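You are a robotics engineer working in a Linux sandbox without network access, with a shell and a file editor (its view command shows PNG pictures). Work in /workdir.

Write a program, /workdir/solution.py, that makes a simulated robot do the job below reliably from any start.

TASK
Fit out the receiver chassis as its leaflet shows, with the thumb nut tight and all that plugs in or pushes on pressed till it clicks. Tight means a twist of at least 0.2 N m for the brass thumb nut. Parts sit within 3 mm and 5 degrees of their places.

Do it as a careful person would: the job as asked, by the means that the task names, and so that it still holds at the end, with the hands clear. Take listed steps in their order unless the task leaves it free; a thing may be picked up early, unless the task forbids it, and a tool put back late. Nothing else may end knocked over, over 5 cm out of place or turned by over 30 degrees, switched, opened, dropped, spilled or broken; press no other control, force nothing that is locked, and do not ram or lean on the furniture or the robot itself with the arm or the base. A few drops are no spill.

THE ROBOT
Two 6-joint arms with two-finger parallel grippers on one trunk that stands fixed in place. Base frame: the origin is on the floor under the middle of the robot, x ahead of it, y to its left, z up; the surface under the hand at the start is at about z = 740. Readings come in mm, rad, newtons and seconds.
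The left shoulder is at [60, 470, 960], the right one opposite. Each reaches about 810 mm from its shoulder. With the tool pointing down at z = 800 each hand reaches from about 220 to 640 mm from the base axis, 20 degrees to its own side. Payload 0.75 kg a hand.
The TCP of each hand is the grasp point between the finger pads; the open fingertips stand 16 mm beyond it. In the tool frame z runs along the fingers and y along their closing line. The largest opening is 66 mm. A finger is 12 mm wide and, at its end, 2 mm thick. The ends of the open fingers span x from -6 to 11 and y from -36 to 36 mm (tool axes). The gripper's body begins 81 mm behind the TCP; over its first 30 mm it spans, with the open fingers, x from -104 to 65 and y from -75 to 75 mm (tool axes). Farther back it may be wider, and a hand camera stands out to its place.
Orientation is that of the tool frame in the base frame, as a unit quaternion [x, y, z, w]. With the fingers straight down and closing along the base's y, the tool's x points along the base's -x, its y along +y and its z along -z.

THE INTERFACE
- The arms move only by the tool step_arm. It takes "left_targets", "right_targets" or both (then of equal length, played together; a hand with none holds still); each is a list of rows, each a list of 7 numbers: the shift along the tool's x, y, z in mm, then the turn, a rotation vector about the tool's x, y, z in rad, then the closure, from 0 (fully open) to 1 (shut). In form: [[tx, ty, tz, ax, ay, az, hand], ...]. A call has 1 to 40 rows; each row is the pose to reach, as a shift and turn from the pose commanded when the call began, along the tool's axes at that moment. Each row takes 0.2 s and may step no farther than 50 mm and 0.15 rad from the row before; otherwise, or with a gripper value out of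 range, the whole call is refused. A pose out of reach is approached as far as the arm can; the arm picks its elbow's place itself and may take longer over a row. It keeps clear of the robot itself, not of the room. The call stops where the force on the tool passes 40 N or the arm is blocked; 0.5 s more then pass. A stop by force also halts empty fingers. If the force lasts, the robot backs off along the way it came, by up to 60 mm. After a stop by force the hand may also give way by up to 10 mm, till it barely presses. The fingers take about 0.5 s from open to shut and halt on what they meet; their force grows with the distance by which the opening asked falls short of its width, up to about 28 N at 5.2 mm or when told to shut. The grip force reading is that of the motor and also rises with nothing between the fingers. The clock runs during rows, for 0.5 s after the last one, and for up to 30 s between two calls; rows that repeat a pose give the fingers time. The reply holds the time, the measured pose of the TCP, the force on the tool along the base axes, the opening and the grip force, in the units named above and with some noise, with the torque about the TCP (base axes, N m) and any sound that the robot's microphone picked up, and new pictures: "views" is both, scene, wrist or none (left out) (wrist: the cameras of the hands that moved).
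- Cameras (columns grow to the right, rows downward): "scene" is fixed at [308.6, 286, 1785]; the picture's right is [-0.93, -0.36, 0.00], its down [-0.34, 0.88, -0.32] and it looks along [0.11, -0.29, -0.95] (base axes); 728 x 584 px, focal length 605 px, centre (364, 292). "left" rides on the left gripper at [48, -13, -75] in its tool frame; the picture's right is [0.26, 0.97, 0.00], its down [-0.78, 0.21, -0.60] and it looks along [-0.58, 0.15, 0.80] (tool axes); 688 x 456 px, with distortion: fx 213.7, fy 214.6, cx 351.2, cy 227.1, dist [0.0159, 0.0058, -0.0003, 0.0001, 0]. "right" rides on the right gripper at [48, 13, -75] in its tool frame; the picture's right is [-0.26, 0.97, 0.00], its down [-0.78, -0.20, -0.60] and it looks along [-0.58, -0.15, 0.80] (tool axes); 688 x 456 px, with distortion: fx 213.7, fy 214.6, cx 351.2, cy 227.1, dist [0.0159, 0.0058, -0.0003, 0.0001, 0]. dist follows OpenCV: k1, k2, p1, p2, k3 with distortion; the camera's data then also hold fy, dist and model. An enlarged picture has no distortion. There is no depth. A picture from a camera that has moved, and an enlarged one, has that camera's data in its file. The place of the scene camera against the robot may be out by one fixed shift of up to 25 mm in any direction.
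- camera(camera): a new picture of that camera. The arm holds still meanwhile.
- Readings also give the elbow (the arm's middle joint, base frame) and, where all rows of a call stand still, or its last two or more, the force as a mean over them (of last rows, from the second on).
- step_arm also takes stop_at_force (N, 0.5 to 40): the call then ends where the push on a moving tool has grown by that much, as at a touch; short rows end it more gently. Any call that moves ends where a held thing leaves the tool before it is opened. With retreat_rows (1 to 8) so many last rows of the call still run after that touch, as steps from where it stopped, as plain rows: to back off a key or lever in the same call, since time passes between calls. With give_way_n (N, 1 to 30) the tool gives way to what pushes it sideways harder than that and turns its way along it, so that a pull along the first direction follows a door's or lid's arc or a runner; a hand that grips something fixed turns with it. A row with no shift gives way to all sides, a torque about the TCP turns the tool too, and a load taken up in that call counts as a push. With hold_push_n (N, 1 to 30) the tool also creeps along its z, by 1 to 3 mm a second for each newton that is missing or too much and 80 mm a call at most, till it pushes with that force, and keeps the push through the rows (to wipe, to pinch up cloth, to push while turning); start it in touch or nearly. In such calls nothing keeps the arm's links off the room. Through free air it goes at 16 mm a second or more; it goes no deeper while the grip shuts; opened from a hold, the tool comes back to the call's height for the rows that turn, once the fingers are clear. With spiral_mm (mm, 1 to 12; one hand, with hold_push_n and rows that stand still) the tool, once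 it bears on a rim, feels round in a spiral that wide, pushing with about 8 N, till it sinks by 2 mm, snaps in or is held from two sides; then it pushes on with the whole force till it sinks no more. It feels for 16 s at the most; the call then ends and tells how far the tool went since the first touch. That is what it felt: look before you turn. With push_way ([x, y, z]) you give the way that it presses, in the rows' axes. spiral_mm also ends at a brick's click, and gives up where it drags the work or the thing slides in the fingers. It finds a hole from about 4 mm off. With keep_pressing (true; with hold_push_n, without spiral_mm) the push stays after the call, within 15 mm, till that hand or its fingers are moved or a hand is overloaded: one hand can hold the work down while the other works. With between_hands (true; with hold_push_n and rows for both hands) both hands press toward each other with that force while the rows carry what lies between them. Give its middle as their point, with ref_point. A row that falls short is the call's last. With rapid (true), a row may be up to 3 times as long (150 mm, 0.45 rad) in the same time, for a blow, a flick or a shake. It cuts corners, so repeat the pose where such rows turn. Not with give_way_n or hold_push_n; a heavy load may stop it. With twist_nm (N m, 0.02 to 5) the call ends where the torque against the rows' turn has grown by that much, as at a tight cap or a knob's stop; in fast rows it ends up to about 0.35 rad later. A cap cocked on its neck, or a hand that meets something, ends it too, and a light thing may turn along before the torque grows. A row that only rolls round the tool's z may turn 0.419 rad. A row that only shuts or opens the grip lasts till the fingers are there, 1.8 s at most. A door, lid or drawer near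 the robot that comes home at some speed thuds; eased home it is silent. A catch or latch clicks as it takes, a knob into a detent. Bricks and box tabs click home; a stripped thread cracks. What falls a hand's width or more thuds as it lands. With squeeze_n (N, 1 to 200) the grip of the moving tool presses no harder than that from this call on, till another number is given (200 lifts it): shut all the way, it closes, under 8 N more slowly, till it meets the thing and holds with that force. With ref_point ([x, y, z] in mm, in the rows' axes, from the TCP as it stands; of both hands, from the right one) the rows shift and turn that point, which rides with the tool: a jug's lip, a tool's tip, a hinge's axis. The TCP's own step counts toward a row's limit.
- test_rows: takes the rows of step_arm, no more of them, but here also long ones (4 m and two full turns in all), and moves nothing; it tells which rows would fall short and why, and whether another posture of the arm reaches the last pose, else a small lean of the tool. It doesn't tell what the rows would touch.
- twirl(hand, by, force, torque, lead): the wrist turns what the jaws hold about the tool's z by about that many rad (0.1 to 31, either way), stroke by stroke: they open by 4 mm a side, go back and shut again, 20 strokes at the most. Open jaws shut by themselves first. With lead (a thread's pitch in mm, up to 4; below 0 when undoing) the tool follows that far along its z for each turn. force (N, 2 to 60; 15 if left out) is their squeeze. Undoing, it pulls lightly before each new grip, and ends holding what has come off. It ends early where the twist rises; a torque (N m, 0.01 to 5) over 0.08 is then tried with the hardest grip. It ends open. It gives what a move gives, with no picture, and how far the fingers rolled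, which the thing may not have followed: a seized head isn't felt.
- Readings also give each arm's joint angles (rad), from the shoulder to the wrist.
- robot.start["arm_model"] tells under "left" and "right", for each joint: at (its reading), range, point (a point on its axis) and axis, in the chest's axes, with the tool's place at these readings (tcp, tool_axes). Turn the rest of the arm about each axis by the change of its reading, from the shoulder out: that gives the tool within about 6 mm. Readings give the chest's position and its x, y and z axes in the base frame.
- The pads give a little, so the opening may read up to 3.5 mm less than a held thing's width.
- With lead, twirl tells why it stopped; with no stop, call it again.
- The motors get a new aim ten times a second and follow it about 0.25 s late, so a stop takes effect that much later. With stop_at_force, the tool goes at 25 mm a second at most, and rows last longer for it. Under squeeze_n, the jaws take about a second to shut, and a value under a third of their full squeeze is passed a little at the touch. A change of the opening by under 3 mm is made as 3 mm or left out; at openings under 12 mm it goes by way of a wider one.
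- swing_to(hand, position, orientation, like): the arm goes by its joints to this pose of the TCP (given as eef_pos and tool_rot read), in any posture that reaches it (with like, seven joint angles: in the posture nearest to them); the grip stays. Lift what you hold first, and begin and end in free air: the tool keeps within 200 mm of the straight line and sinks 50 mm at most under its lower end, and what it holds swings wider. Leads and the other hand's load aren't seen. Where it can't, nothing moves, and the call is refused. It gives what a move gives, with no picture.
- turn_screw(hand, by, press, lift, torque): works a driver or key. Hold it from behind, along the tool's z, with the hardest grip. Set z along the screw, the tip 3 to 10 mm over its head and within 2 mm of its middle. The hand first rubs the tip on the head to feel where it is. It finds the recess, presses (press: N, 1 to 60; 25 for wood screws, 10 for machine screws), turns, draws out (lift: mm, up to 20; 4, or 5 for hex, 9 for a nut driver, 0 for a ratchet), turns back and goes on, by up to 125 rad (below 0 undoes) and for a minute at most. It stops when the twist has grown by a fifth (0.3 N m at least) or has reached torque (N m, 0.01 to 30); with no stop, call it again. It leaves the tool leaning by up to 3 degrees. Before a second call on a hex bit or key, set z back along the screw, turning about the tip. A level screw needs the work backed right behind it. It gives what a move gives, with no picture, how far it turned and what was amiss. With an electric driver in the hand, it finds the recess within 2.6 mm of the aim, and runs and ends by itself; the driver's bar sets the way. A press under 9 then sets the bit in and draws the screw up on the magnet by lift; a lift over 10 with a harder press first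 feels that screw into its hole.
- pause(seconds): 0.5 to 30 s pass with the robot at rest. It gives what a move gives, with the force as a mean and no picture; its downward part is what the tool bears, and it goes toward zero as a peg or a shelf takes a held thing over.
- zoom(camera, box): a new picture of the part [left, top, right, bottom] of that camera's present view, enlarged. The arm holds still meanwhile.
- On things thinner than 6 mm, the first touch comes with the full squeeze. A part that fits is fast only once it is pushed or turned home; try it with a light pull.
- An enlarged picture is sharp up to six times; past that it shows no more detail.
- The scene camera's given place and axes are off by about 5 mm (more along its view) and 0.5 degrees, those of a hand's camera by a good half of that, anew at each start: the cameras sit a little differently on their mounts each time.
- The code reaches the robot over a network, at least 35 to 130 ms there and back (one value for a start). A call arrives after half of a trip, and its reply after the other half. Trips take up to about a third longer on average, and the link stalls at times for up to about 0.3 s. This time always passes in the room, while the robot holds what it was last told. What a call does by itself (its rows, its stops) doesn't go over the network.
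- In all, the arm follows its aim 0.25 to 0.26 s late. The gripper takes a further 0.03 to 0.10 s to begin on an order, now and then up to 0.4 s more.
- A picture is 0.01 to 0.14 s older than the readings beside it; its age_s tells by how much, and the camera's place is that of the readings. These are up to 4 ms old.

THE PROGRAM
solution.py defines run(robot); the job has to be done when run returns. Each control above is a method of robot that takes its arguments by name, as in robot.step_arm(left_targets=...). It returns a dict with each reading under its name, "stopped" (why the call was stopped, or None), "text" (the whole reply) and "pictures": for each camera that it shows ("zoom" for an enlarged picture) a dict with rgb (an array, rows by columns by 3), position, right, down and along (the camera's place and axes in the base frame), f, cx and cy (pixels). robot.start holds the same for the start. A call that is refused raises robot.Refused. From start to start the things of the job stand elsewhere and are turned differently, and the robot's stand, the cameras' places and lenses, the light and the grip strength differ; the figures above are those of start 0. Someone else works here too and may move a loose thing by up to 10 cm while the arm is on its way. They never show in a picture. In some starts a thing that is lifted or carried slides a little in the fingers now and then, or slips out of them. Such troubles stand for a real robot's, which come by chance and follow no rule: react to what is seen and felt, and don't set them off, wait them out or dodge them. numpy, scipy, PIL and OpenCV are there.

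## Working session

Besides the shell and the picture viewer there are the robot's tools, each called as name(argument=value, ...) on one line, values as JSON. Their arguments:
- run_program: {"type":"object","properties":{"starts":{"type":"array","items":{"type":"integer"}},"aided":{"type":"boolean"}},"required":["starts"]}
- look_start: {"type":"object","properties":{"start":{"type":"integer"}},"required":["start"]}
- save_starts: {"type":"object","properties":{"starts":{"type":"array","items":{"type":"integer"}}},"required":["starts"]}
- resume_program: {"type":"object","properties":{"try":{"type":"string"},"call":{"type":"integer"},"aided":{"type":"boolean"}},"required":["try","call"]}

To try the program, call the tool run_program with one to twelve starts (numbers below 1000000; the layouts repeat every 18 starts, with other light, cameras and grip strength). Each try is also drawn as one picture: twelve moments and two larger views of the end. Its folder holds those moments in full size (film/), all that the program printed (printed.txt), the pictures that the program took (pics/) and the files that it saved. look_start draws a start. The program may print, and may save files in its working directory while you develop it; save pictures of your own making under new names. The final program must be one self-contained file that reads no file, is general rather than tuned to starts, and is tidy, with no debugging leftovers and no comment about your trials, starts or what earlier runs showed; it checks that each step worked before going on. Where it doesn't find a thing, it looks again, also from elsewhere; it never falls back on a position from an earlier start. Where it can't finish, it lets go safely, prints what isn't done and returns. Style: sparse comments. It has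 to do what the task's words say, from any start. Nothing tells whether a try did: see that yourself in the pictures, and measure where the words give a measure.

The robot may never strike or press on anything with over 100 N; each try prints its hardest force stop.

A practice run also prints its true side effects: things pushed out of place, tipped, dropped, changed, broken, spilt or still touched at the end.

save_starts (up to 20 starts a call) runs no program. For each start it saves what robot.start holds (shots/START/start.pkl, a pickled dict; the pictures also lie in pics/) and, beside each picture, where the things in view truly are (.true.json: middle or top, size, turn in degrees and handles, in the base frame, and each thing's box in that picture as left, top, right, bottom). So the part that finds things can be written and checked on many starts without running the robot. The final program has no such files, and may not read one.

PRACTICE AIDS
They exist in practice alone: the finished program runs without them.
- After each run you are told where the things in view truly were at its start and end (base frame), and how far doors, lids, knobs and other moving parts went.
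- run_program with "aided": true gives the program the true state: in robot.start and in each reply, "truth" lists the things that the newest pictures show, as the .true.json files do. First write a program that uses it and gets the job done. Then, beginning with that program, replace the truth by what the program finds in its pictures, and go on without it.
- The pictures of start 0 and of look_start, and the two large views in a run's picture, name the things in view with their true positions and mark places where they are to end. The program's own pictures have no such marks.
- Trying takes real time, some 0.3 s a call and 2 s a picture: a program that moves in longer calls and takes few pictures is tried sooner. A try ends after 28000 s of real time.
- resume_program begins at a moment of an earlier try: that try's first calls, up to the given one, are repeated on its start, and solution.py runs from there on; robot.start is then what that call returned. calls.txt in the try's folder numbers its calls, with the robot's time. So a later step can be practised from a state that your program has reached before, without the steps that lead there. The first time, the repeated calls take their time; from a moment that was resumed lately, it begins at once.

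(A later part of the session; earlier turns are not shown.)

```bash
cd /workdir; cat src/f_chain.py src/g_hand.py src/h_arm.py
```

```text
# ---------------------------------------------------------------- arm geometry

JOINTS = [0, 1, 3, 4, 5, 6]


def about_y(angle):
    c, s = np.cos(angle), np.sin(angle)
    return np.array([[c, 0, s], [0, 1, 0], [-s, 0, c]])


def about_z(angle):
    c, s = np.cos(angle), np.sin(angle)
    return np.array([[c, -s, 0], [s, c, 0], [0, 0, 1]])


class Chain:
    """Waist, shoulder, elbow and a three-joint wrist, measured from the robot's own description."""

    def __init__(self, start, side):
        model = start["arm_model"][side]
        at, points = np.array(model["at"])[JOINTS], np.array(model["point"])[JOINTS]
        self.range, self.sense = np.array(model["range"])[JOINTS], np.sign(model["axis"][0][2])
        self.shoulder = points[1] + start["chest position"]
        upper = (points[2] - points[1]) @ about_z(self.sense * at[0]) @ about_y(at[1])
        self.upper, self.bend = norm(upper), np.arctan2(upper[0], upper[2])
        self.fore, self.hand = norm(points[4] - points[2]), norm(model["tcp"] - points[4])

    def links(self, q):
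        """Tool pose, and the point and the axis of each joint."""
        waist = about_z(self.sense * q[0])
        forearm = waist @ about_y(q[1] + q[2])
        rolled = forearm @ about_z(self.sense * q[3])
        hand = rolled @ about_y(q[4]) @ about_z(self.sense * q[5])
        elbow = self.shoulder + self.upper * (waist @ about_y(q[1] + self.bend))[:, 2]
        wrist = elbow + self.fore * forearm[:, 2]
        axes = [self.sense * UP, waist[:, 1], waist[:, 1], self.sense * forearm[:, 2], rolled[:, 1], self.sense * hand[:, 2]]
        return pose(wrist + self.hand * hand[:, 2], hand), np.array([self.shoulder] * 2 + [elbow] + [wrist] * 3), np.array(axes)

    def forward(self, q):
        return self.links(q)[0]

    def jacobian(self, q, point=(0, 0, 0)):
        T, points, axes = self.links(q)
        return np.vstack([np.cross(axes, apply(T, point) - points).T, axes.T])

    def weight(self, q):
        """The torque of the arm's own weight about each joint, N m."""
        T, points, axes = self.links(q)
        shoulder, elbow, wrist = points[1:4]
        centres = [0.4 * shoulder + 0.6 * elbow, 0.6 * elbow + 0.4 * wrist, 0.2 * elbow + 0.8 * wrist,
                   wrist + 52 * T[:3, 2], apply(T, (-12, 0, -100))]
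        masses = np.array([0.8, 0.4, 0.4, 0.12, 0.75])
        levers = np.cross(np.array(centres)[None] - points[:, None], -9.81e-3 * UP)
        return (np.einsum("jc,jmc->jm", axes, levers) * np.triu(np.ones((6, 5)), -1)) @ masses

    def solve(self, target, near=None):
        """Joint angles for the target, or None. The wrist bends down, unless near has it the other way."""
        way = target[:3, 3] - self.hand * target[:3, 2] - self.shoulder
        cosine = (way @ way - self.upper ** 2 - self.fore ** 2) / (2 * self.upper * self.fore)
        if abs(cosine) > 1:
            return None
        waist, fold = np.arctan2(way[1], way[0]), np.arccos(cosine)
        upper = np.arctan2(norm(way[:2]), way[2]) - np.arctan2(self.fore * np.sin(fold), self.upper + self.fore * cosine)
        W = (about_z(waist) @ about_y(upper + fold)).T @ target[:3, :3]
        ways = [np.array([self.sense * waist, upper - self.bend, fold + self.bend, self.sense * np.arctan2(s * W[1, 2], s * W[0, 2]),
                          s * np.arccos(min(W[2, 2], 1)), self.sense * np.arctan2(s * W[2, 1], -s * W[2, 0])]) for s in (1, -1)]
        return ways[0] if near is None else min(ways, key=lambda q: norm(q - near))


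# ---------------------------------------------------------------- the hand

# One finger in tool axes; y counts from its inner face at the tip.
FINGER_RIMS = np.array([[(-2.1, 0, 16), (-22.05, 5.45, -40)], [(7.65, 0, 16), (-2.1, 0, 16)], [(7.65, 2.5, 16), (14.1, 15.3, -15)]])
FINGER_PARTS = [
    box((-2.2, 7.8), (0, 2.5), (16,)) + box((-19.5, 18), (4.7, 23), (-32,)),
    box((-19.5, 19), (4.7, 23), (-32,)) + box((-23, 25), (5.5, 26), (-39,)) + box((-25, 27), (6.5, 26), (-48,)) + box((-19, 19), (6.5, 26), (-56, -73)),
]


def both_fingers(points, opening):
    one = np.asarray(points, float) + [0, opening / 2, 0]
    return np.stack([one, one * [1, -1, 1]])


def hide_fingers(view, mount, opening):
    for part in FINGER_PARTS:
        for finger in both_fingers(part, opening):
            points = apply(inverse(mount), finger)
            points[:, 2] = np.maximum(points[:, 2], 3)
            cv2.fillConvexPoly(view.hidden, cv2.convexHull(view.pixels(points).round().astype(np.int32)), 1)
    view.hidden = cv2.dilate(view.hidden, np.ones((7, 7), np.uint8))


def find_mount(view, opening, mount):
    """Where the camera sits in the tool frame, from the fingers' outline."""
    shares = np.linspace(0.04, 0.96, 14)[:, None]
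    points = both_fingers(FINGER_RIMS[:, :1] + shares * (FINGER_RIMS[:, 1:] - FINGER_RIMS[:, :1]), opening)
    pixels = view.pixels(apply(inverse(mount), points))
    inside = view.pixels(apply(inverse(mount), both_fingers([(2, 4, -5)], opening)))[:, None]
    normals = unit(np.gradient(pixels, axis=2))[..., ::-1] * [1, -1]
    normals *= np.sign(((pixels - inside) * normals).sum(-1, keepdims=True))
    points, normals = points.reshape(-1, 3), normals.reshape(-1, 2)
    shifts = np.stack(np.meshgrid(*[np.arange(-9, 9.1, 1.0)] * 3), -1).reshape(-1, 3)
    pixels = view.pixels(apply(inverse(mount), points[None, ::2] - shifts[:, None]))
    inner, outer = (np.log(view.sample(pixels + k * normals[::2]).mean(-1) + 15) for k in (-2.5, 2.5))
    state = np.r_[shifts[np.clip(outer - inner, -0.3, 0.6).mean(1).argmax()], 0, 0, 0]
    prior = np.linalg.inv(spreads(5, 0.005))
    for reach in (6, 4, 2.5, 2.5):
        camera, offsets = nudged(mount, state), np.arange(-reach, reach + 0.1, 0.25)
        local = apply(inverse(camera), points)
        line = view.pixels(local)[:, None] + offsets[:, None] * normals[:, None]
        rise = (view.sample(line + normals[:, None]) - view.sample(line - normals[:, None])).mean(-1)
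        pull = np.einsum("ni,nij->nj", normals, view.slopes(local)) @ camera[:3, :3].T
        J, miss = -np.c_[pull, np.cross(points - camera[:3, 3], pull)], offsets[rise.argmax(1)]
        step = np.zeros(6)
        for _ in range(6):
            weight = np.clip(rise.max(1) / 20, 0, 1) / (1 + ((miss - J @ step) / (reach / 3)) ** 2) ** 2 / 4
            step = np.linalg.solve(J.T @ (J * weight[:, None]) + prior, J.T @ (weight * miss) - prior @ state)
        state += step
    return nudged(mount, state)


def rough_camera(view, camera, spread, bodies):
    """The camera pose, within its spread, at which the bodies' colours fall best on the picture."""
    pixels = np.stack(np.meshgrid(*[np.arange(4, n - 4, 5.0) for n in view.size]), -1)
    rays, eye = view.rays(pixels.reshape(-1, 2)) @ camera[:3, :3].T, camera[:3, 3]
    depth, colour, owner = cast(eye, rays, bodies)
    depth = np.where(owner >= 0, depth, (TABLE - eye[2]) / np.minimum(rays[:, 2], -1e-3))
    points = eye + rays * depth[:, None]
    usable = view.shows(apply(inverse(camera), points)) & (depth < 420)
    marked = np.array([isinstance(b.shape, Round) for b in bodies] + [False])[owner]
    around = cv2.dilate(marked.reshape(pixels.shape[:2]).astype(np.uint8), np.ones((7, 7))).ravel() > 0
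    on, off = np.flatnonzero(usable & marked), np.flatnonzero(usable & around & ~marked)
    if min(len(on), len(off)) < 20:
        return camera
    plain = np.percentile(view.sample(pixels.reshape(1, -1, 2)[:, off])[0] / colour[off], 60, axis=0)
    dice = np.random.default_rng(0)
    odds = np.sqrt(1 / np.bincount(owner[on])[owner[on]])
    picks = np.r_[dice.choice(on, 240, p=odds / odds.sum()), dice.choice(off, 120)]
    wanted, local = tints(colour[picks]), (points[picks] - eye).astype(np.float32)
    mean, cover = np.zeros(6), spread
    for blur in (5, 4, 3, 2.5, 2, 1.5):
        picture = tints(cv2.GaussianBlur(view.rgb, (0, 0), blur) / plain)
        picture[view.hidden > 0] = 0
        twists = dice.multivariate_normal(mean, cover, 1500 if blur == 5 else 400)
        moved = ((local - twists[:, None, :3]) @ (turn(twists[:, 3:]) @ camera[:3, :3])).astype(np.float32)
        seen = cv2.remap(picture, view.pixels(moved).astype(np.float32), None, cv2.INTER_NEAREST)
        score = np.where(seen[..., 0] == 0, 0.35, alike(seen, wanted)).mean(1)
        score -= 0.002 * np.einsum("ni,ij,nj->n", twists, np.linalg.inv(spread), twists)
        best = twists[np.argsort(-score)[:25]]
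        mean, cover = best.mean(0), 1.3 * np.cov(best.T) + 0.002 * spread
    return nudged(camera, mean)


# ---------------------------------------------------------------- moving an arm

SAG = np.array([0, -2.5, -2.8, -8, -6, 0]) * 1e-3       # rad of extra aim per N m of the arm's weight
GIVE = np.array([13.3, 4, 4, 19, 11, 40]) * 1e-3        # rad by which a joint yields per N m of load
STICTION = np.array([5.5, 13, 8.5, 2, 2, 3]) * 1e-3       # rad by which a moving joint trails its aim
WIDEST = 66.0
PIVOT = pose((550, 0, 780))
WANDER = spreads(0.8, 0.004)


class Trouble(Exception):
    pass


def lever(arm):
    """Carries a twist over to a point that lies by arm beyond its own."""
    A = np.eye(6)
    A[:3, 3:] = np.cross(arm, np.eye(3))
    return A


def tool_axes(azimuth, tilt):
    """Fingers leaning outward along the azimuth, with a level closing line."""
    return about_z(azimuth) @ about_y(np.pi - tilt)


def between(A, B, pitch, angle=0.1):
    twist = gap(B, A)
    n = int(max(1, np.ceil(norm(twist[:3]) / pitch), np.ceil(norm(twist[3:]) / angle)))
    return [nudged(A, twist * k / n) for k in range(1, n + 1)]


class Arm:
    """One arm. Poses are true ones; a Kalman filter tracks how the readings differ from them.

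    The errors are six joint offsets and three twists: of the base, of the tool, and a local one that fades with travel.
    """

    def __init__(self, robot, side):
        self.robot, self.side, self.sign = robot, side, 1 if side == "left" else -1
        self.chain = Chain(robot.start, side)
        self.errors, self.clicked = np.zeros(24), False
        self.doubt = block_diag(np.diag(np.array([15, 10, 15, 50, 25, 50]) ** 2 * 1e-6),
                                spreads((15, 15, 8), 0.007), spreads(1.5, 0.004), WANDER)
        self.take(robot.start)
        self.seen_from = self.read
        self.mount = inverse(self.read) @ View(robot.start["pictures"][side]).given
        self.reckon(False)
        self.closure = 0.0
        self.held = self.first_grasp = self.grasp = self.hold = None

    def take(self, reply):
        self.reply = reply
        self.read = pose(reply[self.side + "_eef_pos"], Rotation.from_quat(reply[self.side + "_tool_rot"]).as_matrix())
        q = np.array(reply[self.side + "_joint angles"])[JOINTS]
        self.q = q + np.linalg.pinv(self.chain.jacobian(q)[:3]) @ gap(self.read, self.chain.forward(q))[:3]
        self.opening = reply[self.side + "_opening"]
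        self.force = np.array(reply[self.side + "_ft_force"], float)
        self.moment = np.array(reply[self.side + "_moment"], float)
        self.clicked |= bool(re.search("heard:.*(snap|click)", reply.get("text") or ""))

    def frames(self):
        return nudged(PIVOT, self.errors[6:12]) @ inverse(PIVOT), nudged(np.eye(4), self.errors[12:18])

    def tool_at(self, q):
        base, tool = self.frames()
        return nudged(base @ self.chain.forward(q + self.errors[:6]) @ tool, self.errors[18:])

    @property
    def tool(self):
        return self.tool_at(self.q)

    @property
    def azimuth(self):
        side = self.tool[:3, 1]
        return np.arctan2(-side[0], side[1])

    def joints_for(self, target, near=None):
        base, tool = self.frames()
        q = self.chain.solve(inverse(base) @ nudged(target, -self.errors[18:]) @ inverse(tool), near)
        return None if q is None else q - self.errors[:6]

    def bearing(self, point):
        way = point - self.chain.shoulder
        return np.arctan2(way[1], way[0])

    def expect_camera(self):
        """The camera's pose, its spread, and how it depends on the errors."""
        moved = gap(self.read, self.seen_from)
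        self.seen_from = self.read
        keep = np.r_[np.ones(18), np.full(6, np.exp(-(norm(moved[:3]) + 150 * norm(moved[3:]) + 4) / 80))]
        self.errors *= keep
        self.doubt *= np.outer(keep, keep)
        self.doubt[18:, 18:] += (1 - keep[-1] ** 2) * WANDER
        T = self.tool
        camera, axes = T @ self.mount, T[:3, :3]
        H = np.hstack([self.chain.jacobian(self.q + self.errors[:6]), lever(T[:3, 3] - PIVOT[:3, 3]), block_diag(axes, axes), np.eye(6)])
        H = lever(camera[:3, 3] - T[:3, 3]) @ H
        return camera, H @ self.doubt @ H.T, H

    def learn(self, expected, fit):
        camera, spread, H = expected
        gain = self.doubt @ H.T @ np.linalg.inv(spread)
        self.errors += gain @ gap(fit.camera, camera)
        self.doubt -= gain @ (spread - fit.spread) @ gain.T

    def resting(self, q, lead):
        """The command that leaves the joints at q, with their aims ahead of them by lead."""
        return self.chain.forward(q + SAG * self.chain.weight(q) + lead)

    def reckon(self, known=True):
        """Rows count from the command, which can't be read: it is taken to lie within the joints' stiction."""
        aims = self.chain.solve(self.command, self.q) if known else None
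        self.lead = np.zeros(6) if aims is None else np.clip(aims - self.q - SAG * self.chain.weight(self.q), -STICTION, STICTION)
        self.command = self.resting(self.q, self.lead)

    def send(self, commands, loaded=False, **options):
        rows = [row for a, b in zip([self.command] + commands, commands) for row in between(a, b, 48, 0.145)]
        for first in range(0, len(rows), 40):
            part = rows[first:first + 40]
            steps = [[*map(float, gap(inverse(self.command) @ row, np.eye(4))), float(self.closure)] for row in part]
            extra = {k: v for k, v in options.items() if k != "views" or first + 40 >= len(rows)}
            self.take(self.robot.step_arm(**{self.side + "_targets": steps}, **extra))
            self.command = part[-1]
            if self.reply["stopped"]:
                self.reckon(False)
                self.command = self.read
                if loaded or "twist_nm" in options:
                    return False
                raise Trouble(f"the arm was {self.reply['stopped']}")
        if not loaded:
            self.reckon()
        return True

    def drive(self, path, wait=1, push=0.0, **options):
        """Follows a path of joint angles, allowing for sag and stiction, and for a downward push."""
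        anchor, lead, commands = self.q, self.lead, []
        for q in path:
            share = np.clip(np.abs(q - anchor) / 0.002 - 0.25, 0, 1)
            lead = lead + share * (np.sign(q - anchor) * STICTION - lead)
            anchor = np.where(share > 0.99, q, anchor)
            commands.append(self.resting(q, lead - push / 1000 * GIVE * self.chain.jacobian(q)[2]))
        return self.send(commands + commands[-1:] * wait, loaded=push > 0, **options)

    def follow(self, poses, **options):
        path = [self.q]
        for T in poses:
            path.append(self.joints_for(T, path[-1]))
            if path[-1] is None:
                raise Trouble("a pose is out of reach")
        return self.drive(path[1:], **options)

    def go(self, target, pitch=12.0, **options):
        return self.follow(between(self.tool, target, pitch), **options)

    def circle(self, hold, foot, first, last, pitch=0.07, **options):
        """Turns the hand from one azimuth to another about the upright through foot."""
        azimuths = np.linspace(first, last, int(abs(last - first) / pitch) + 2)
        poses = [tool_for(hold, foot, azimuth) for azimuth in azimuths]
        return self.follow(between(self.tool, poses[0], 5, 0.07)[:-1] + poses[1:], **options)

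    def nudge(self, target, point, upright):
        """A small move of a point of the tool. The big joints stick and jump, so it spares them where it can."""
        scale = 1 / np.array([0.4, 0.4, upright, 0.022, 0.022, 0.1])
        miss = scale * gap(target @ pose(point), self.tool @ pose(point))
        J = scale[:, None] * self.chain.jacobian(self.q + self.errors[:6], point)
        choices = []
        for used in product((0, 1), repeat=3):
            free = J * [*used, 1, 1, 1]
            step = np.linalg.solve(free.T @ free + np.eye(6) / 0.1 ** 2, free.T @ miss)
            scatter = np.where(step * self.lead > 0.7 * np.abs(step) * STICTION, 1, 2.5)[:3] * used * [0.001, 0.001, 0.002]
            choices.append((norm(miss - J @ step) ** 2 + norm(J[:, :3] * scatter) ** 2, step))
        step = min(choices, key=lambda choice: choice[0])[1]
        rows = 1 + int(norm((miss / scale)[:3]) / 3)
        self.drive([self.q + step * (k + 1) / rows for k in range(rows)])

    def settle(self, target, point, level, upright, tries=7):
        """Nudges till the point lies within so many mm, level and upright, of where it should."""
        for _ in range(tries):
            miss = gap(target @ pose(point), self.tool @ pose(point))
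            if norm(miss[:2]) < level and abs(miss[2]) < upright and norm(miss[3:5]) < 0.04:
                return
            self.nudge(target, point, 0.6 * upright)

    def lower(self, target, point, end, step):
        """Lowers the point till it is at end above its place or is held up; tells how high it stands then."""
        stalls, miss = 0, apply(self.tool, point) - apply(target, point)
        while miss[2] > end + 0.5 and stalls < 3 and not self.clicked:
            goal = max(miss[2] - step, end - 1) - stalls
            if norm(miss[:2]) < 0.6 and self.lead[1] > 0.7 * STICTION[1] and not stalls:
                self.send([raised(self.command, goal - miss[2])] * 2)
            else:
                self.nudge(raised(target, goal), point, 1.0)
            before, miss = miss, apply(self.tool, point) - apply(target, point)
            stalls = stalls + 1 if miss[2] > before[2] - 0.5 else 0
        return miss[2]

    def bear(self, q, point, force):
        """Aims the joints so that the point, if something holds it at q, bears straight down with that force."""
        torque = self.chain.jacobian(q + self.errors[:6], point)[2] * -force / 1000
        end = self.resting(q, GIVE * torque + STICTION * np.tanh(3 * GIVE * torque / STICTION))
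        ramp = [nudged(self.command, gap(end, self.command) * k / 3) for k in (1, 2)]
        return self.send(ramp + [end] * 3, loaded=force > 0)

    def press(self, point, lowest, most):
        """Bears down harder and harder till it clicks, or the point slips below lowest or aside."""
        q, start = self.q, apply(self.tool, point)
        for force in np.arange(4, most + 1, 3):
            now = apply(self.tool, point)
            if self.clicked or now[2] < lowest or norm((now - start)[:2]) > 5 or not self.bear(q, point, force):
                break
        self.bear(self.q, point, 0)

    def twist(self, hold, foot, first, last):
        """A short turn about the upright through foot; tells the torque at its end."""
        self.circle(hold, foot, first, last)
        return self.moment[2] + np.cross(self.tool[:3, 3] - foot, self.force)[2] / 1000

    def hold_on(self, part):
        self.held, self.clicked = part, False
        self.first_grasp = self.grasp = self.hold = pinched(inverse(self.tool) @ part.place)
        part.pivot = apply(inverse(self.hold), PAD)[2]

    def aim_jaws(self, opening):
        self.closure = float(np.clip(1 - opening / WIDEST, 0, 1))

    def jaws(self, opening, **options):
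        self.aim_jaws(opening)
        return self.send([self.command] * 2, **options)

    def view(self):
        picture = self.reply["pictures"].pop(self.side, None) or self.robot.camera(camera=self.side)["pictures"][self.side]
        view = View(picture)
        hide_fingers(view, self.mount, self.opening)
        return view
```

```bash
cd /workdir; cat src/i_world.py src/j_plan.py
```

```text
# ---------------------------------------------------------------- what is where

FIRM_HOLD = np.array([0.8, 0.6, 0.6, 0.015, 0.03])
LOOSE_HOLD = np.array([1, 0.6, 4, 0.015, 0.1])
REACHES = (10, 6, 4, 2.5)


def scene_view(robot, scale=3):
    """The scene camera's whole view, pieced together from enlarged pictures."""
    whole = robot.camera(camera="scene")["pictures"]["scene"]
    height, width = whole["rgb"].shape[:2]
    size = (scale * width, scale * height)
    big = dict(whole, rgb=cv2.resize(whole["rgb"], size), fy=None, dist=None, **{k: scale * whole[k] for k in ("f", "cx", "cy")})
    for left, top, _ in grid((0, scale - 1), (0, scale - 1), 1):
        frame = np.array([left * width, top * height, (left + 1) * width, (top + 1) * height]) / scale
        tile = robot.zoom(camera="scene", box=frame.tolist())["pictures"]["zoom"]
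        a = big["f"] / tile["f"]
        warp = np.array([[a, 0, big["cx"] - a * (tile["cx"] - 0.5) - 0.5], [0, a, big["cy"] - a * (tile["cy"] - 0.5) - 0.5]])
        cv2.warpAffine(tile["rgb"], warp, size, dst=big["rgb"], flags=cv2.INTER_NEAREST, borderMode=cv2.BORDER_TRANSPARENT)
    return View(big)


class World:
    def __init__(self, robot):
        self.robot, self.scene_camera = robot, None
        self.chassis = pose((550, 0, TABLE + DECK))
        self.fixed, self.parts, self.ruled_out, self.around = chassis_bodies(self.chassis), [], [], []

    @property
    def aboard(self):
        return self.fixed + [part for part in self.parts if part.seat]

    @property
    def loose(self):
        return [part for part in self.parts if not part.seat]

    @property
    def missing(self):
        kinds = [kind for step in STEPS for kind, _ in step]
        for part in self.parts:
            kinds.remove(part.kind)
        return kinds

    def others(self, part):
        return self.fixed + [body for body in self.parts if body is not part]

    def obstacles(self, part):
        return self.others(part) + self.around

    def table_places(self, pitch):
        """Where a loose part may stand."""
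        places = apply(self.chassis, grid((-290, 290), (-420, 460), pitch, -DECK))
        for body in self.fixed[:1] + self.around:
            places = places[body.shape.distance(apply(inverse(body.place), places + 8 * UP)) > 7]
        return places

    def place_of(self, kind, seat):
        return apply(self.chassis, (*SEATS[seat], levels(kind)[2]))

    def move_chassis(self, place):
        for body in self.aboard:
            body.place = place @ inverse(self.chassis) @ body.place
        self.chassis = place

    def lose(self, part):
        self.parts.remove(part)
        self.ruled_out.append(part)

    def survey(self):
        """Finds the chassis and the loose parts with the scene camera."""
        view = scene_view(self.robot)
        camera = view.given if self.scene_camera is None else self.scene_camera
        search = Search(view, camera)
        self.move_chassis(search.chassis(self.chassis, self.aboard))
        if self.scene_camera is None:
            self.scene_camera = Fit(view, camera, spreads(25, 0.009), self.fixed, self.fixed, (10, 5, 2.5)).camera
            self.around = surroundings(self.chassis)
        else:
            self.move_chassis(self.chassis_in(view, camera, FIXED, rough=False)[0])
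        search.camera = self.scene_camera
        self.parts = [part for part in self.parts if part.seat or part.hidden]
        self.parts += find_parts(search, self.missing, self.others(None), self.ruled_out, self.table_places(3))

    def chassis_in(self, view, camera, spread, rough=True):
        """Where the view shows the chassis, should it have slid on the table, and how well it fits there."""
        G = lever(camera[:3, 3] - self.chassis[:3, 3])
        slide = spreads((5, 5, 0), (0, 0, 0.02))
        spread = spread + G @ slide @ G.T
        start = rough_camera(view, camera, spread, self.aboard) if rough else None
        fit = Fit(view, camera, spread, self.others(None), self.aboard, REACHES, start)
        return nudged(self.chassis, -slide @ G.T @ np.linalg.solve(spread, gap(fit.camera, camera))), fit.support(self.aboard)

    def look(self, arm, watch=None, doubt=None):
        """Takes a picture with the arm's camera and corrects the arm, what it holds, the chassis and the watched part."""
        view = arm.view()
        expected = camera, spread, _ = arm.expect_camera()
        doubts = {watch: doubt} if watch else {}
        if arm.held:
            arm.held.place, doubts[arm.held] = arm.tool @ arm.grasp, FIRM_HOLD
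        bodies = self.others(None)
        wide = np.sqrt(np.trace(spread[3:, 3:])) > 0.02
        start = rough_camera(view, camera, spread, bodies) if wide else None
        fit = Fit(view, camera, spread, bodies, bodies, REACHES, start, doubts, arm.held)
        if not wide and fit.count(self.aboard) > 150 and fit.support(self.aboard) < 0.58:
            place, support = self.chassis_in(view, camera, spread)
            if support > max(fit.support(self.aboard) + 0.08, 0.45):
                self.move_chassis(place)
                fit = Fit(view, camera, spread, bodies, bodies, REACHES, None, doubts, arm.held)
        fit.good = fit.support(self.others(arm.held)) > 0.38
        if fit.good:
            arm.learn(expected, fit)
            if watch:
                watch.place = fit.places[watch]
        if arm.held:
            self.check_hold(arm, fit)
        return fit

    def check_hold(self, arm, fit):
        """Takes the hold from the picture, and searches more widely in case the part has slid or swung in the fingers."""
        part, to_tool, pivot = arm.held, arm.mount @ inverse(fit.camera), pose((0, 0, arm.held.pivot))

        def rated(trial):
            hold = to_tool @ trial.places[part]
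            slide = gap(hold @ pivot, arm.first_grasp @ pivot)
            seen = trial.support([part]) * min(1, 1.5 * trial.count([part]) / max(fit.count([part]), 1))
            return seen - 0.004 * norm(slide[:3]) - 0.35 * norm(slide[3:]), hold

        def sought(hold):
            part.place = inverse(to_tool) @ hold
            return rated(Fit(fit.view, fit.camera, FIXED, self.others(None), [part], REACHES, None, {part: LOOSE_HOLD}))

        worth, arm.hold = rated(fit)
        if worth < 0.72 or norm(gap(arm.hold @ pivot, arm.grasp @ pivot)[:3]) > 1.2:
            slides = [pose((0, 0, -drop), about_y(lean)) for drop, lean in product((-3, 1, 5, 9, 13), (-0.15, 0, 0.15))]
            starts = [arm.hold] + [arm.first_grasp @ pivot @ slide @ inverse(pivot) for slide in slides]
            best, hold = max(map(sought, starts), key=lambda found: found[0])
            if best > max(worth + 0.06, 0.42):
                arm.grasp = arm.hold = sought(hold)[1]
        part.place = arm.tool @ arm.hold


# ---------------------------------------------------------------- planning

PAD = np.array([2.0, 0, 6])      # the point between the pads that a part's axis goes through
TIP = np.array([7.8, 0, 16])     # the lowest corner of the leaning fingers
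SPARE = 13.0                     # how much wider than a part the fingers open


# Spots round the chassis over which the hand cameras search.
HUNT = np.array([(x, y, -DECK) for x, y in ((-190, 80), (-180, 250), (-40, 230), (-40, 340), (90, 250), (190, 280),
                                            (-190, -90), (-180, -250), (-40, -220), (-40, -330), (90, -250), (190, -280))])


def skin(corners, pitch):
    """Points all over the surface of a convex solid."""
    corners, points = np.array(corners, float), []
    for a, b, c in corners[ConvexHull(corners).simplices]:
        n = int(np.ceil(2 * max(norm(b - a), norm(c - a), norm(c - b)) / pitch))
        i, j = np.triu_indices(n + 1)
        points.append(a + np.outer(i / n, b - a) + np.outer(1 - j / n, c - a))
    points = np.vstack(points)
    return np.vstack([corners, points[np.unique(np.round(points / pitch), axis=0, return_index=True)[1]]])


FINGER_SKIN = np.vstack([skin(part, pitch) for part, pitch in zip(FINGER_PARTS, (5, 9))])
PALM_SKIN = np.vstack([skin(box(*sides), 12) for sides in (
    ((-19, 19), (-75, 75), (-97, -71)), ((-37, 27), (-27, 27), (-200, -97)), ((-110, -57), (-25, 25), (-136, -95)))])


def hand_points(arm, opening):
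    camera = skin(arm.mount[:3, 3] + [4, 0, -4] + box((-10, 10), (-11, 11), (-10, 10)), 7)
    return np.vstack([PALM_SKIN, camera, *both_fingers(FINGER_SKIN, opening)])


def part_points(part, hold):
    shape, angles = part.outside, np.arange(0, 6.28, 0.35)
    rings = [np.c_[r * np.cos(angles), r * np.sin(angles), np.full(len(angles), z)] for r, z in zip(shape.r, shape.z) if r > 8]
    return apply(hold, np.vstack(rings))


def gaps(points, bodies, most=25.0):
    """How near the points come to the table and to each body."""
    found = np.full(len(bodies) + 1, most)
    found[-1] = min(most, points[:, 2].min() - TABLE)
    middles = np.array([apply(body.place, body.outside.middle) for body in bodies])
    away = np.linalg.norm(np.clip(middles, points.min(0), points.max(0)) - middles, axis=1)
    for n, body in enumerate(bodies):
        if away[n] < body.outside.reach + most:
            found[n] = min(most, body.outside.distance((points - body.foot) @ body.place[:3, :3]).min())
    return found


def hold_for(tilt, tip):
    """A part's pose in the tool frame, gripped at that tilt with the fingertips so high above its foot."""
    axes = tool_axes(0, tilt)
    below = -(axes @ (TIP - PAD))[2]
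    return inverse(pose((tip + below) * UP - axes @ PAD, axes))


def tip_hold(tilt, height):
    """A part's pose in the tool frame, with the fingertips on the middle of its top."""
    axes = tool_axes(0, tilt)
    return inverse(pose(height * UP - axes @ TIP, axes))


def pinched(hold):
    """The hold once the fingers have drawn the part into their middle plane."""
    axis = unit(hold[:3, 2] * [1, 0, 1])
    return pose(hold[:3, 3] * [1, 0, 1], np.c_[np.cross([0, 1, 0], axis), [0, 1, 0], axis])


def tool_for(hold, foot, azimuth):
    """The tool pose that stands a held part upright at foot, with the fingers pointing along the azimuth."""
    axis = hold[:3, 2]
    side = unit(np.cross(axis, UP)) if abs(axis[2]) < 0.995 else unit(np.cross(axis, np.cross([0, 1, 0], axis)))
    axes = about_z(azimuth) @ np.array([np.cross(side, axis), side, axis])
    return pose(foot - axes @ hold[:3, 3], axes)


def strain(q):
    """What speaks against a posture: a straight elbow or wrist, or a joint near its end."""
    if q is None or q[2] < 0.5 or not 0.24 < q[4] < 2.0 or max(abs(q[3]), abs(q[5])) > 2.7:
        return np.inf
    return 12 * max(0, 0.8 - q[2]) + 14 * max(0, 0.45 - q[4])


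def stances(arm, hold, foot, rise, points, bodies):
    """The azimuths from which the arm can come straight down on foot from rise above it, each with its cost, the best first."""
    found = []
    for swerve in np.radians(np.arange(-70, 71, 10)):
        azimuth = arm.bearing(foot) + swerve
        T = tool_for(hold, foot, azimuth)
        cost = strain(arm.joints_for(T)) + 0.3 * strain(arm.joints_for(raised(T, rise))) + 1.5 * abs(swerve)
        if cost < np.inf:
            room = gaps(apply(T, points), bodies)
            if room.min() >= 3:
                found.append((cost + 0.15 * (np.maximum(13 - room, 0) ** 2).sum(), azimuth))
    return sorted(found)


def stroke_span(arm, hold, foot, points, bodies):
    """An unbroken run of azimuths through which the arm can turn a part that stands at foot."""
    ways = stances(arm, hold, foot, 0, points, bodies)
    azimuths = sorted(azimuth for cost, azimuth in ways if cost < ways[0][0] + 4 and abs(azimuth - arm.bearing(foot)) < 0.9)
    return list(max(np.split(azimuths, np.flatnonzero(np.diff(azimuths) > 0.2) + 1), key=len))


def overlook(arm, spot):
    """A tool pose from which the hand's camera has a good view of a spot on the table, or None."""
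    azimuth = arm.bearing(spot)
    for tilt in np.arange(0.1, 0.9, 0.1):
        T = pose(spot + about_z(azimuth) @ [-150 * np.tan(0.8 * tilt), 0, 180], tool_axes(azimuth, tilt))
        if strain(arm.joints_for(T)) < 2:
            return T
    return None


def climb(arm, q, height):
    """Joint angles from q up to the height: straight up as far as the arm reaches, then by the shoulder."""
    path, T = [q], arm.tool_at(q)
    rise = max(height - T[2, 3], 0)
    steps, straight = int(np.ceil(rise / 20)), True
    for k in range(1, steps + 1):
        q = arm.joints_for(raised(T, rise * k / steps), path[-1])
        straight = straight and q is not None and q[2] > 0.4 and abs(q[4]) > 0.15
        path.append(q if straight else path[-1] - np.eye(6)[1] * rise / steps / norm((T[:3, 3] - arm.chain.shoulder)[:2]))
    return path


def route(arm, start, end, points, bodies, margin=14.0):
    """The lowest way up, over and down between two postures that keeps the points clear, or None."""
    def room(q):
        return gaps(apply(arm.tool_at(q), points), bodies).min()

    A, B = arm.tool_at(start), arm.tool_at(end)
    lowest, at_ends = max(A[2, 3], B[2, 3]), [min(room(q), 8) - 2 for q in (start, end)]
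    steps = int(np.ceil(max(norm(gap(A, B)[:3]) / 24, np.abs(end - start).max() / 0.09))) + 1
    for height in np.arange(lowest, max(lowest + 1, 1120), 20):
        up, down = climb(arm, start, height), climb(arm, end, height)
        over = [up[-1] + (down[-1] - up[-1]) * (1 - np.cos(a)) / 2 for a in np.linspace(0, np.pi, steps + 1)]
        if all(room(q) >= margin for q in over):
            return up + over[1:] + down[::-1] if all(room(q) >= least for leg, least in zip((up, down), at_ends) for q in leg) else None
    return None


class Move:
    """How one arm takes a part and where it sets it down."""

    def __init__(self, cost, arm, part, hold, taking, setting, foot):
        self.cost, self.arm, self.part, self.hold = cost, arm, part, hold
        self.taking, self.setting, self.foot, self.seat = taking, setting, foot, None


def hover_rise(part, hold):
    """How far above the grip the fingertips are clear of the part's top."""
    return part.outside.height - apply(inverse(hold), TIP)[2] + 16


def moves(arms, part, source, target, rise, bodies):
    """All the ways to take the part from source to target in one grip, the best first."""
    width, tips = GRIPS[part.kind]
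    found = []
    for arm in arms:
        points = hand_points(arm, min(width + SPARE, WIDEST))
        for tilt, tip in product(np.radians(np.arange(10, 61, 5)), tips):
            hold = hold_for(tilt, tip)
            setting = stances(arm, hold, target, rise, points, bodies)
            taking = setting and stances(arm, hold, source, hover_rise(part, hold), points, bodies)
            if taking:
                cost = taking[0][0] + setting[0][0] + 4 * abs(tilt - 0.55) + tips.index(tip)
                found.append(Move(cost, arm, part, hold, taking[0][1], setting[0][1], target))
    return sorted(found, key=lambda move: move.cost)
```

```bash
cd /workdir; cat src/k_job.py
```

```text
# ---------------------------------------------------------------- the job

PARKED = np.array([-1.3, -0.33, 1.9, 0, 1.56, 0])
TRIES = [(0, 0), (0, 0), (-1.1, 0), (1.1, 0), (0, 1.1), (0, -1.1), (0, 0), (-1.5, 1.5), (1.5, -1.5), (1.5, 1.5), (-1.5, -1.5)]
SEATED = np.array([1.5, 1.5, 2, 0.02, 0.02])
BITING, TIGHT, FIRM = 0.14, 0.2, 0.28        # N m on the nut: come down on the plate, tight enough, and aimed at


class Fitter:
    def __init__(self, robot):
        self.robot, self.world = robot, World(robot)
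        self.arms = [Arm(robot, side) for side in ("left", "right")]
        self.busy = None

    def begin(self):
        for arm in self.arms:
            arm.mount = find_mount(View(self.robot.start["pictures"][arm.side]), arm.opening, arm.mount)
            arm.drive(list(np.linspace(arm.q, PARKED, 24)[1:]))
        self.world.survey()
        for arm in self.arms:
            self.calibrate(arm)
        self.hunt()

    def calibrate(self, arm):
        """Looks at the chassis in a few postures, which shows how the arm's readings err."""
        self.use(arm)
        for x, y, z, swerve, tilt in ((-100, 90, 180, 0, 0.2), (-50, 30, 160, 0.45, 0.6), (-80, 150, 150, -0.45, 0.35), (-10, 80, 150, 0, 0.75)):
            point = self.world.chassis[:3, 3] * [1, 0, 1] + [x, y * arm.sign, z]
            self.travel(arm, pose(point, tool_axes(arm.bearing(point) + swerve * arm.sign, tilt)))
            self.world.look(arm)

    def hunt(self):
        """Goes over the table with the hand cameras while parts are missing."""
        world = self.world
        places = world.table_places(2.5)
        for spot in apply(world.chassis, HUNT):
            if not world.missing:
                return
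            arm = self.arms[int(spot[1] < 0)]
            target = overlook(arm, spot)
            if target is None:
                continue
            self.use(arm)
            arm.aim_jaws(WIDEST)
            self.travel(arm, target)
            fit = world.look(arm)
            near = places[(np.linalg.norm(places - spot, axis=1) < 150) & fit.view.shows(apply(inverse(fit.camera), places))]
            for part in find_parts(Search(fit.view, fit.camera), world.missing, world.others(None), [], near):
                part.hidden = True
                world.parts.append(part)

    def use(self, arm):
        if self.busy not in (None, arm):
            self.travel(self.busy, self.busy.tool_at(PARKED), views="none")
        self.busy = arm

    def travel(self, arm, target, views="wrist"):
        points = hand_points(arm, max(arm.opening, WIDEST * (1 - arm.closure)))
        if arm.held:
            points = np.vstack([points, part_points(arm.held, arm.hold)])
        end = arm.joints_for(target)
        path = None if end is None else route(arm, arm.q, end, points, self.world.obstacles(arm.held))
        if path is None:
            raise Trouble("there is no clear way")
        arm.drive(path[1:], views=views)

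    def choose(self, kind, seat):
        """Like parts go to their seats in the same order from left to right."""
        filled = [part.seat for part in self.world.parts if part.kind == kind]
        seats = sorted((s for step in STEPS for k, s in step if k == kind and s not in filled), key=lambda s: SEATS[s][1])
        parts = sorted((part for part in self.world.loose if part.kind == kind), key=lambda part: part.foot[1])
        if not parts:
            raise Trouble(f"the {kind} is nowhere to be seen")
        return parts[min(seats.index(seat), len(parts) - 1)]

    def free_spots(self, part, near):
        spots = grid((320, 440), (-240, 240), 20, TABLE)
        return [spot for spot in sorted(spots, key=lambda spot: norm(spot[:2] - near))
                if gaps(spot[None] + 5 * UP, self.world.obstacles(part), 60)[:-1].min() >= 50]

    def plan(self, part, seat):
        """The next move: to the seat, else of a part that is in the way, else to a spot from which one grip does it."""
        entry, _, home = levels(part.kind)
        target, bodies, rise = self.world.place_of(part.kind, seat), self.world.obstacles(part), entry - home + 18
        direct = moves(self.arms, part, part.foot, target, rise, bodies)
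        if direct:
            direct[0].seat = seat
            return direct[0]
        for foot in (part.foot, target):
            if not moves(self.arms, part, foot, foot, 25, bodies):
                return self.make_room(part, foot)
        for spot in self.free_spots(part, (370, 0.3 * target[1]))[::3]:
            relay = moves(self.arms, part, spot, target, rise, bodies) and moves(self.arms, part, part.foot, spot, 25, bodies)
            if relay:
                return relay[0]
        raise Trouble(f"no arm can bring the {part.kind} to its place")

    def make_room(self, part, foot):
        """A move that stands aside a loose part which keeps the hands from having this one at foot."""
        world = self.world

        def rank(other):
            return not moves(self.arms, part, foot, foot, 25, [b for b in world.obstacles(part) if b is not other]), norm(other.foot - foot)

        for other in sorted((other for other in world.loose if other is not part and norm((other.foot - foot)[:2]) < 130), key=rank):
            if moves(self.arms, other, other.foot, other.foot, 25, world.obstacles(other)):
                for spot in [spot for spot in self.free_spots(other, other.foot[:2]) if norm(spot - foot) > 160][::3]:
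                    aside = moves(self.arms, other, other.foot, spot, 25, world.obstacles(other))
                    if aside:
                        return aside[0]
        if foot[2] < TABLE + 10 and part.worth < 0.8:
            world.lose(part)
        raise Trouble(f"no hand gets at the {part.kind} or its place")

    def sight(self, arm, part):
        """Makes sure that the part stands where it was thought to."""
        before = part.foot
        fit = self.world.look(arm, part, standing(3))
        if fit.support([part]) < 0.3:
            self.world.lose(part)
            raise Trouble(f"the {part.kind} isn't where it was")
        if norm(part.foot - before) > 6:
            raise Trouble(f"the {part.kind} has moved")

    def take(self, part, move):
        arm, width = move.arm, GRIPS[part.kind][0]

        def grip(rise):
            return raised(tool_for(move.hold, part.foot, move.taking), rise)

        self.use(arm)
        arm.aim_jaws(width + SPARE)
        rise = hover_rise(part, move.hold)
        self.travel(arm, grip(rise))
        self.sight(arm, part)
        arm.settle(grip(rise), PAD, 2, 5)
        arm.go(grip(4), pitch=6, views="wrist")
        self.sight(arm, part)
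        arm.settle(grip(0), PAD, 1.2, 1.5)
        arm.jaws(0)
        if abs(arm.opening - width + 1.5) > 4:
            raise Trouble(f"the {part.kind} isn't in the fingers")
        arm.hold_on(part)
        arm.go(raised(arm.tool, 25), pitch=8, views="wrist")
        self.world.look(arm)

    def bring(self, part, move, clear):
        """Carries the part till its foot is so far above its place."""
        arm = move.arm
        self.travel(arm, self.aim(part, move, clear + 15))
        for height in (clear, None):
            grasp = arm.grasp
            if not self.world.look(arm).good:
                raise Trouble("the hand's camera doesn't show what it should")
            if norm(gap(arm.grasp, grasp) * [1, 1, 1, 30, 30, 30]) > 3:
                self.restance(part, move, clear)
            if height:
                arm.go(self.aim(part, move, height), pitch=5, views="wrist")

    def aim(self, part, move, height=0.0):
        if move.seat:
            move.foot = self.world.place_of(part.kind, move.seat)
        return tool_for(move.arm.hold, move.foot + height * UP, move.setting)

    def restance(self, part, move, clear):
        """Chooses the azimuth anew for a part that has slid in the fingers."""
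        arm = move.arm
        points = hand_points(arm, min(GRIPS[part.kind][0] + SPARE, WIDEST))
        ways = stances(arm, arm.hold, move.foot, clear + 15, points, self.world.obstacles(part))
        if not ways:
            raise Trouble(f"the {part.kind} has slid in the fingers")
        move.setting = min(ways, key=lambda way: way[0] + 3 * abs(way[1] - move.setting))[1]
        arm.go(self.aim(part, move, clear + 5), pitch=5, views="wrist")

    def let_go(self, arm, seat=None):
        part = arm.held
        part.place, part.seat, part.pivot = arm.tool @ arm.hold, seat, 0.0
        arm.held = None
        arm.jaws(GRIPS[part.kind][0] + SPARE - 2)

    def back_off(self, arm, part):
        """Lifts the open hand off the part and looks at how that stands."""
        top = part.foot[2] + part.outside.height
        arm.drive(climb(arm, arm.q, top + 16 + (arm.tool[:3, 3] - apply(arm.tool, TIP))[2])[1:], views="wrist")
        part.place = pose(self.world.place_of(part.kind, part.seat) if part.seat else (*part.foot[:2], TABLE))
        return self.world.look(arm, part, SEATED if part.seat else standing(3))

    def set_down(self, part, move):
        arm = move.arm
        self.bring(part, move, 8)
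        if arm.lower(self.aim(part, move), arm.hold[:3, 3], -1.5, 3) > 4:
            raise Trouble(f"the {part.kind} doesn't come down on the table")
        self.let_go(arm)
        self.back_off(arm, part)

    def enter(self, part, move):
        """Feels the part into its seat, trying round about where it is held up; tells the tool's pose for it there."""
        arm = move.arm
        entry = levels(part.kind)[0] - levels(part.kind)[2]
        fine = move.seat not in SOCKETS and part.kind != "transformer"
        for offset in TRIES:
            target = nudged(self.aim(part, move), np.r_[offset, 0, 0, 0, 0])
            arm.settle(raised(target, entry + 3), arm.hold[:3, 3], 0.7 if fine else 1.2, 2)
            height = arm.lower(target, arm.hold[:3, 3], entry - 4, 2.5)
            if part.kind == "nut" and entry - 3 <= height < entry + 2:
                height = self.start_nut(part, move, offset)
            if height < entry - 3:
                return target
            arm.go(raised(arm.tool, 7))
            arm.go(self.aim(part, move, entry + 5), views="wrist")
            self.world.look(arm)
        raise Trouble(f"the {part.kind} doesn't go into its seat")

    def slide_down(self, part, move, target, rest):
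        """Lowers the entered part to where it rests, and sets it straight where it jams on the way."""
        arm = move.arm
        for _ in range(3):
            height = arm.lower(target, arm.hold[:3, 3], rest, 4)
            if height < rest + 5 or arm.clicked:
                return
            arm.go(raised(arm.tool, 4), views="wrist")
            self.world.look(arm)
            target = self.aim(part, move)
            arm.settle(raised(target, height + 3), arm.hold[:3, 3], 0.7, 2, tries=3)

    def start_nut(self, part, move, offset):
        """Turns the nut on the stud's end under a light push, so that it drops on; tells how high it stands then."""
        arm = move.arm
        foot = np.r_[move.foot[:2] + offset, (arm.tool @ arm.hold)[2, 3] - 0.5]
        span = stroke_span(arm, arm.hold, foot, hand_points(arm, arm.opening), self.world.obstacles(part))
        arm.circle(arm.hold, foot, move.setting, min(span, default=move.setting), push=2.0)
        arm.bear(arm.q, arm.hold[:3, 3], 0)
        return (arm.tool @ arm.hold)[2, 3] - move.foot[2]

    def insert(self, kind, seat):
        part = self.choose(kind, seat)
        move = self.plan(part, seat)
        for _ in range(4):
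            if not move.seat:
                self.take(move.part, move)
                self.set_down(move.part, move)
                move = self.plan(part, seat)
        if not move.seat:
            raise Trouble(f"no arm can bring the {kind} to its place")
        arm, (entry, rest, home) = move.arm, levels(kind)
        self.take(part, move)
        if kind == "nut":
            span = stroke_span(arm, arm.hold, move.foot + (entry - home) * UP, hand_points(arm, arm.opening), self.world.obstacles(part))
            move.setting = min(max(span, default=move.setting), arm.bearing(move.foot) + 0.6)
        self.bring(part, move, entry - home + 4)
        target = self.enter(part, move)
        arm.clicked = False
        if kind != "nut":
            self.slide_down(part, move, target, rest - home + (seat != "post"))
        if seat != "post":
            arm.press(arm.hold[:3, 3], move.foot[2] - 3, 25)
        if kind != "nut" and not arm.clicked and (arm.tool @ arm.hold)[2, 3] > move.foot[2] + 5:
            raise Trouble(f"the {kind} sticks on its way down")
        self.let_go(arm, seat)
        part.home = arm.clicked or (seat == "post" and kind != "nut")
        return part

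    def press_on_top(self, part):
        """Presses a part home with the fingertips on its top."""
        opening = 24 if part.kind == "screen" else 8
        foot, bodies = self.world.place_of(part.kind, part.seat), self.world.obstacles(part)
        holds = [tip_hold(tilt, part.outside.height) for tilt in np.radians(np.arange(15, 61, 5))]
        ways = [(cost + 3 * np.arccos(-hold[2, 2]), azimuth, hold, arm) for arm in self.arms for hold in holds
                for cost, azimuth in stances(arm, hold, foot, 20, hand_points(arm, opening), bodies)[:1]]
        if not ways:
            raise Trouble(f"no arm reaches the top of the {part.kind}")
        _, azimuth, hold, arm = min(ways, key=lambda way: way[0])
        self.use(arm)
        arm.aim_jaws(opening)
        self.travel(arm, tool_for(hold, foot + 16 * UP, azimuth))
        self.world.look(arm, part, SEATED)
        target = tool_for(hold, np.r_[part.foot[:2], foot[2]], azimuth)
        arm.settle(raised(target, 9), TIP, 1.2, 3)
        arm.clicked = False
        arm.lower(target, TIP, 0, 3)
        arm.press(TIP, foot[2] + part.outside.height - 7, 32)
        part.home = arm.clicked
        self.check(arm, part)

    def check(self, arm, part):
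        """Backs off and makes sure that the part stands in its seat."""
        fit = self.back_off(arm, part)
        place = pose(self.world.place_of(part.kind, part.seat))
        miss = gap(part.place, place)
        part.place, part.doubt = place, standing(1) if part.seat == "post" else None
        if not part.home and fit.support([part]) < 0.25:
            self.world.lose(part)
            raise Trouble(f"the {part.kind} isn't in its seat")
        if part.seat == "post" and (fit.support([part]) < 0.3 or norm(miss[:3]) > 4):
            self.world.lose(part)
            raise Trouble(f"the {part.kind} doesn't lie on its post")

    def tighten(self, part):
        """Runs the nut down in long strokes round the post, then draws it tight."""
        world, opening = self.world, GRIPS["nut"][0] + SPARE
        holds = [hold_for(tilt, -2) @ pose((-1, 0, 0)) for tilt in np.radians([35, 40, 30, 45, 25, 50, 55])]
        ways = [(stroke_span(arm, hold, world.place_of("nut", "post"), hand_points(arm, opening), world.obstacles(part)), hold, arm)
                for arm in self.arms for hold in holds]
        span, hold, arm = max(ways, key=lambda way: len(way[0]))
        if len(span) < 3:
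            raise Trouble("no arm can turn the nut")
        first, last = max(span), min(span)
        self.use(arm)
        arm.aim_jaws(opening)
        if norm(apply(arm.tool, PAD) - part.foot) > 20:
            self.travel(arm, tool_for(hold, part.foot + 30 * UP, first))
            world.look(arm, part, SEATED)
        best, origin = 0.0, world.place_of("nut", "post")
        for _ in range(int(60 / (first - last))):
            height = self.round_nut(arm, part, hold, first)
            if height > 0.2:
                grasp, loose = self.pinch_nut(arm, part), height > 5.5
                dragged = (part.foot - origin) * [1, 1, 0]       # the strokes lean against any creep of the chassis
                free = arm.circle(grasp, part.foot - dragged / max(4, norm(dragged) / 1.5), first, last, push=1.5 * loose, twist_nm=0.13)
                if loose:
                    arm.bear(arm.q, PAD, 0)
                arm.jaws(opening)
            if height <= 0.2 or not (free or height > 3):
                best = self.draw_tight(arm, part, hold, np.arange(first, max(last, first - 1.1), -0.06))
                if best > BITING:
                    break
        part.home = best > BITING
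        self.check(arm, part)
        if not part.home:
            raise Trouble("the nut doesn't come tight")
        if best < TIGHT:
            print(f"The fingers slip on the nut at {best:.2f} N m: it may not be tight enough.")

    def round_nut(self, arm, part, hold, azimuth):
        """Sets the open fingers round the nut; tells how far that has still to go down."""
        arm.circle(hold, part.foot + UP, arm.azimuth, azimuth, pitch=0.12, views="wrist")
        part.place = pose(np.r_[self.world.place_of("nut", "post")[:2], part.foot[2]])
        fit = self.world.look(arm, part, np.array([0.2, 0.2, 1, 0.003, 0.003]))
        if not fit.good or fit.support([part]) < 0.3:
            raise Trouble("the nut isn't to be seen on its post")
        home = self.world.place_of("nut", "post")
        part.place = pose(np.r_[home[:2], part.foot[2]])
        arm.settle(tool_for(hold, part.foot, azimuth), PAD, 1.2, 2)
        return part.foot[2] - home[2]

    def pinch_nut(self, arm, part):
        arm.jaws(0)
        if abs(arm.opening - GRIPS["nut"][0] + 1.5) > 4:
            raise Trouble("the nut isn't in the fingers")
        return pinched(inverse(arm.tool) @ part.place)

    def draw_tight(self, arm, part, hold, azimuths):
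        """Short strokes, each in a fresh grip; tells the most torque beyond what the empty hand shows on the same way."""
        steps = list(zip(azimuths, azimuths[1:]))
        self.round_nut(arm, part, hold, azimuths[0])
        idle, peaks = gaussian_filter1d([arm.twist(hold, part.foot, *step) for step in steps], 2), []
        for begin in list(range(0, len(steps) - 2, 6)) * 6:
            self.round_nut(arm, part, hold, azimuths[begin])
            grasp = self.pinch_nut(arm, part)
            torques = [arm.twist(grasp, part.foot, *step) for step in steps[begin:begin + 6]] - idle[begin:begin + 6]
            peaks.append(max(torques[1:] + torques[:-1]) / 2)
            arm.jaws(GRIPS["nut"][0] + SPARE)
            biting = sum(peak > BITING for peak in peaks)
            if (max(peaks) >= FIRM and biting >= 2) or biting >= 6 or (len(peaks) >= 6 and not biting):
                break
        return max(peaks)

    def fit(self, kind, seat):
        part = next((part for part in self.world.parts if (part.kind, part.seat) == (kind, seat)), None)
        if part is None:
            part = self.insert(kind, seat)
            if kind != "nut":
                self.check(self.busy, part)
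        if kind == "nut" and not part.home:
            self.tighten(part)
        elif not part.home:
            self.press_on_top(part)
        if not part.home:
            raise Trouble(f"the {kind} doesn't click")

    def clear(self):
        """Stands anything held on the table and takes the hand away."""
        arm = self.busy
        if arm is None:
            return
        part = arm.held
        if part and abs(arm.opening - GRIPS[part.kind][0]) > 8:
            arm.held = None
            self.world.parts.remove(part)
        elif part:
            points = hand_points(arm, min(GRIPS[part.kind][0] + SPARE, WIDEST))
            for spot in self.free_spots(part, (370, 0.5 * arm.tool[1, 3])):
                ways = stances(arm, arm.hold, spot, 25, points, self.world.obstacles(part))
                if ways:
                    self.set_down(part, Move(0, arm, part, arm.hold, None, ways[0][1], spot))
                    break
        elif arm.closure == 1:
            arm.jaws(arm.opening + SPARE)
        arm.drive(climb(arm, arm.q, 940)[1:])
        self.use(None)

    def persist(self, kind, seat, attempts=5):
        for left in range(attempts - 1, -1, -1):
            try:
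                return self.fit(kind, seat)
            except Trouble as trouble:
                print(f"{kind}: {trouble}")
                if not left:
                    raise
                self.clear()
                self.world.survey()
                self.hunt()


def run(robot):
    fitter = Fitter(robot)
    undone = [job for step in STEPS for job in step]
    try:
        fitter.begin()
        while undone:
            fitter.persist(*undone[0])
            undone.pop(0)
    except (Trouble, robot.Refused) as trouble:
        print(f"Stopped: {trouble}. Not done:", ", ".join(f"{kind} ({seat})" for kind, seat in undone))
    try:
        fitter.clear()
    except (Trouble, robot.Refused) as trouble:
        print(f"The hand isn't clear: {trouble}.")
```

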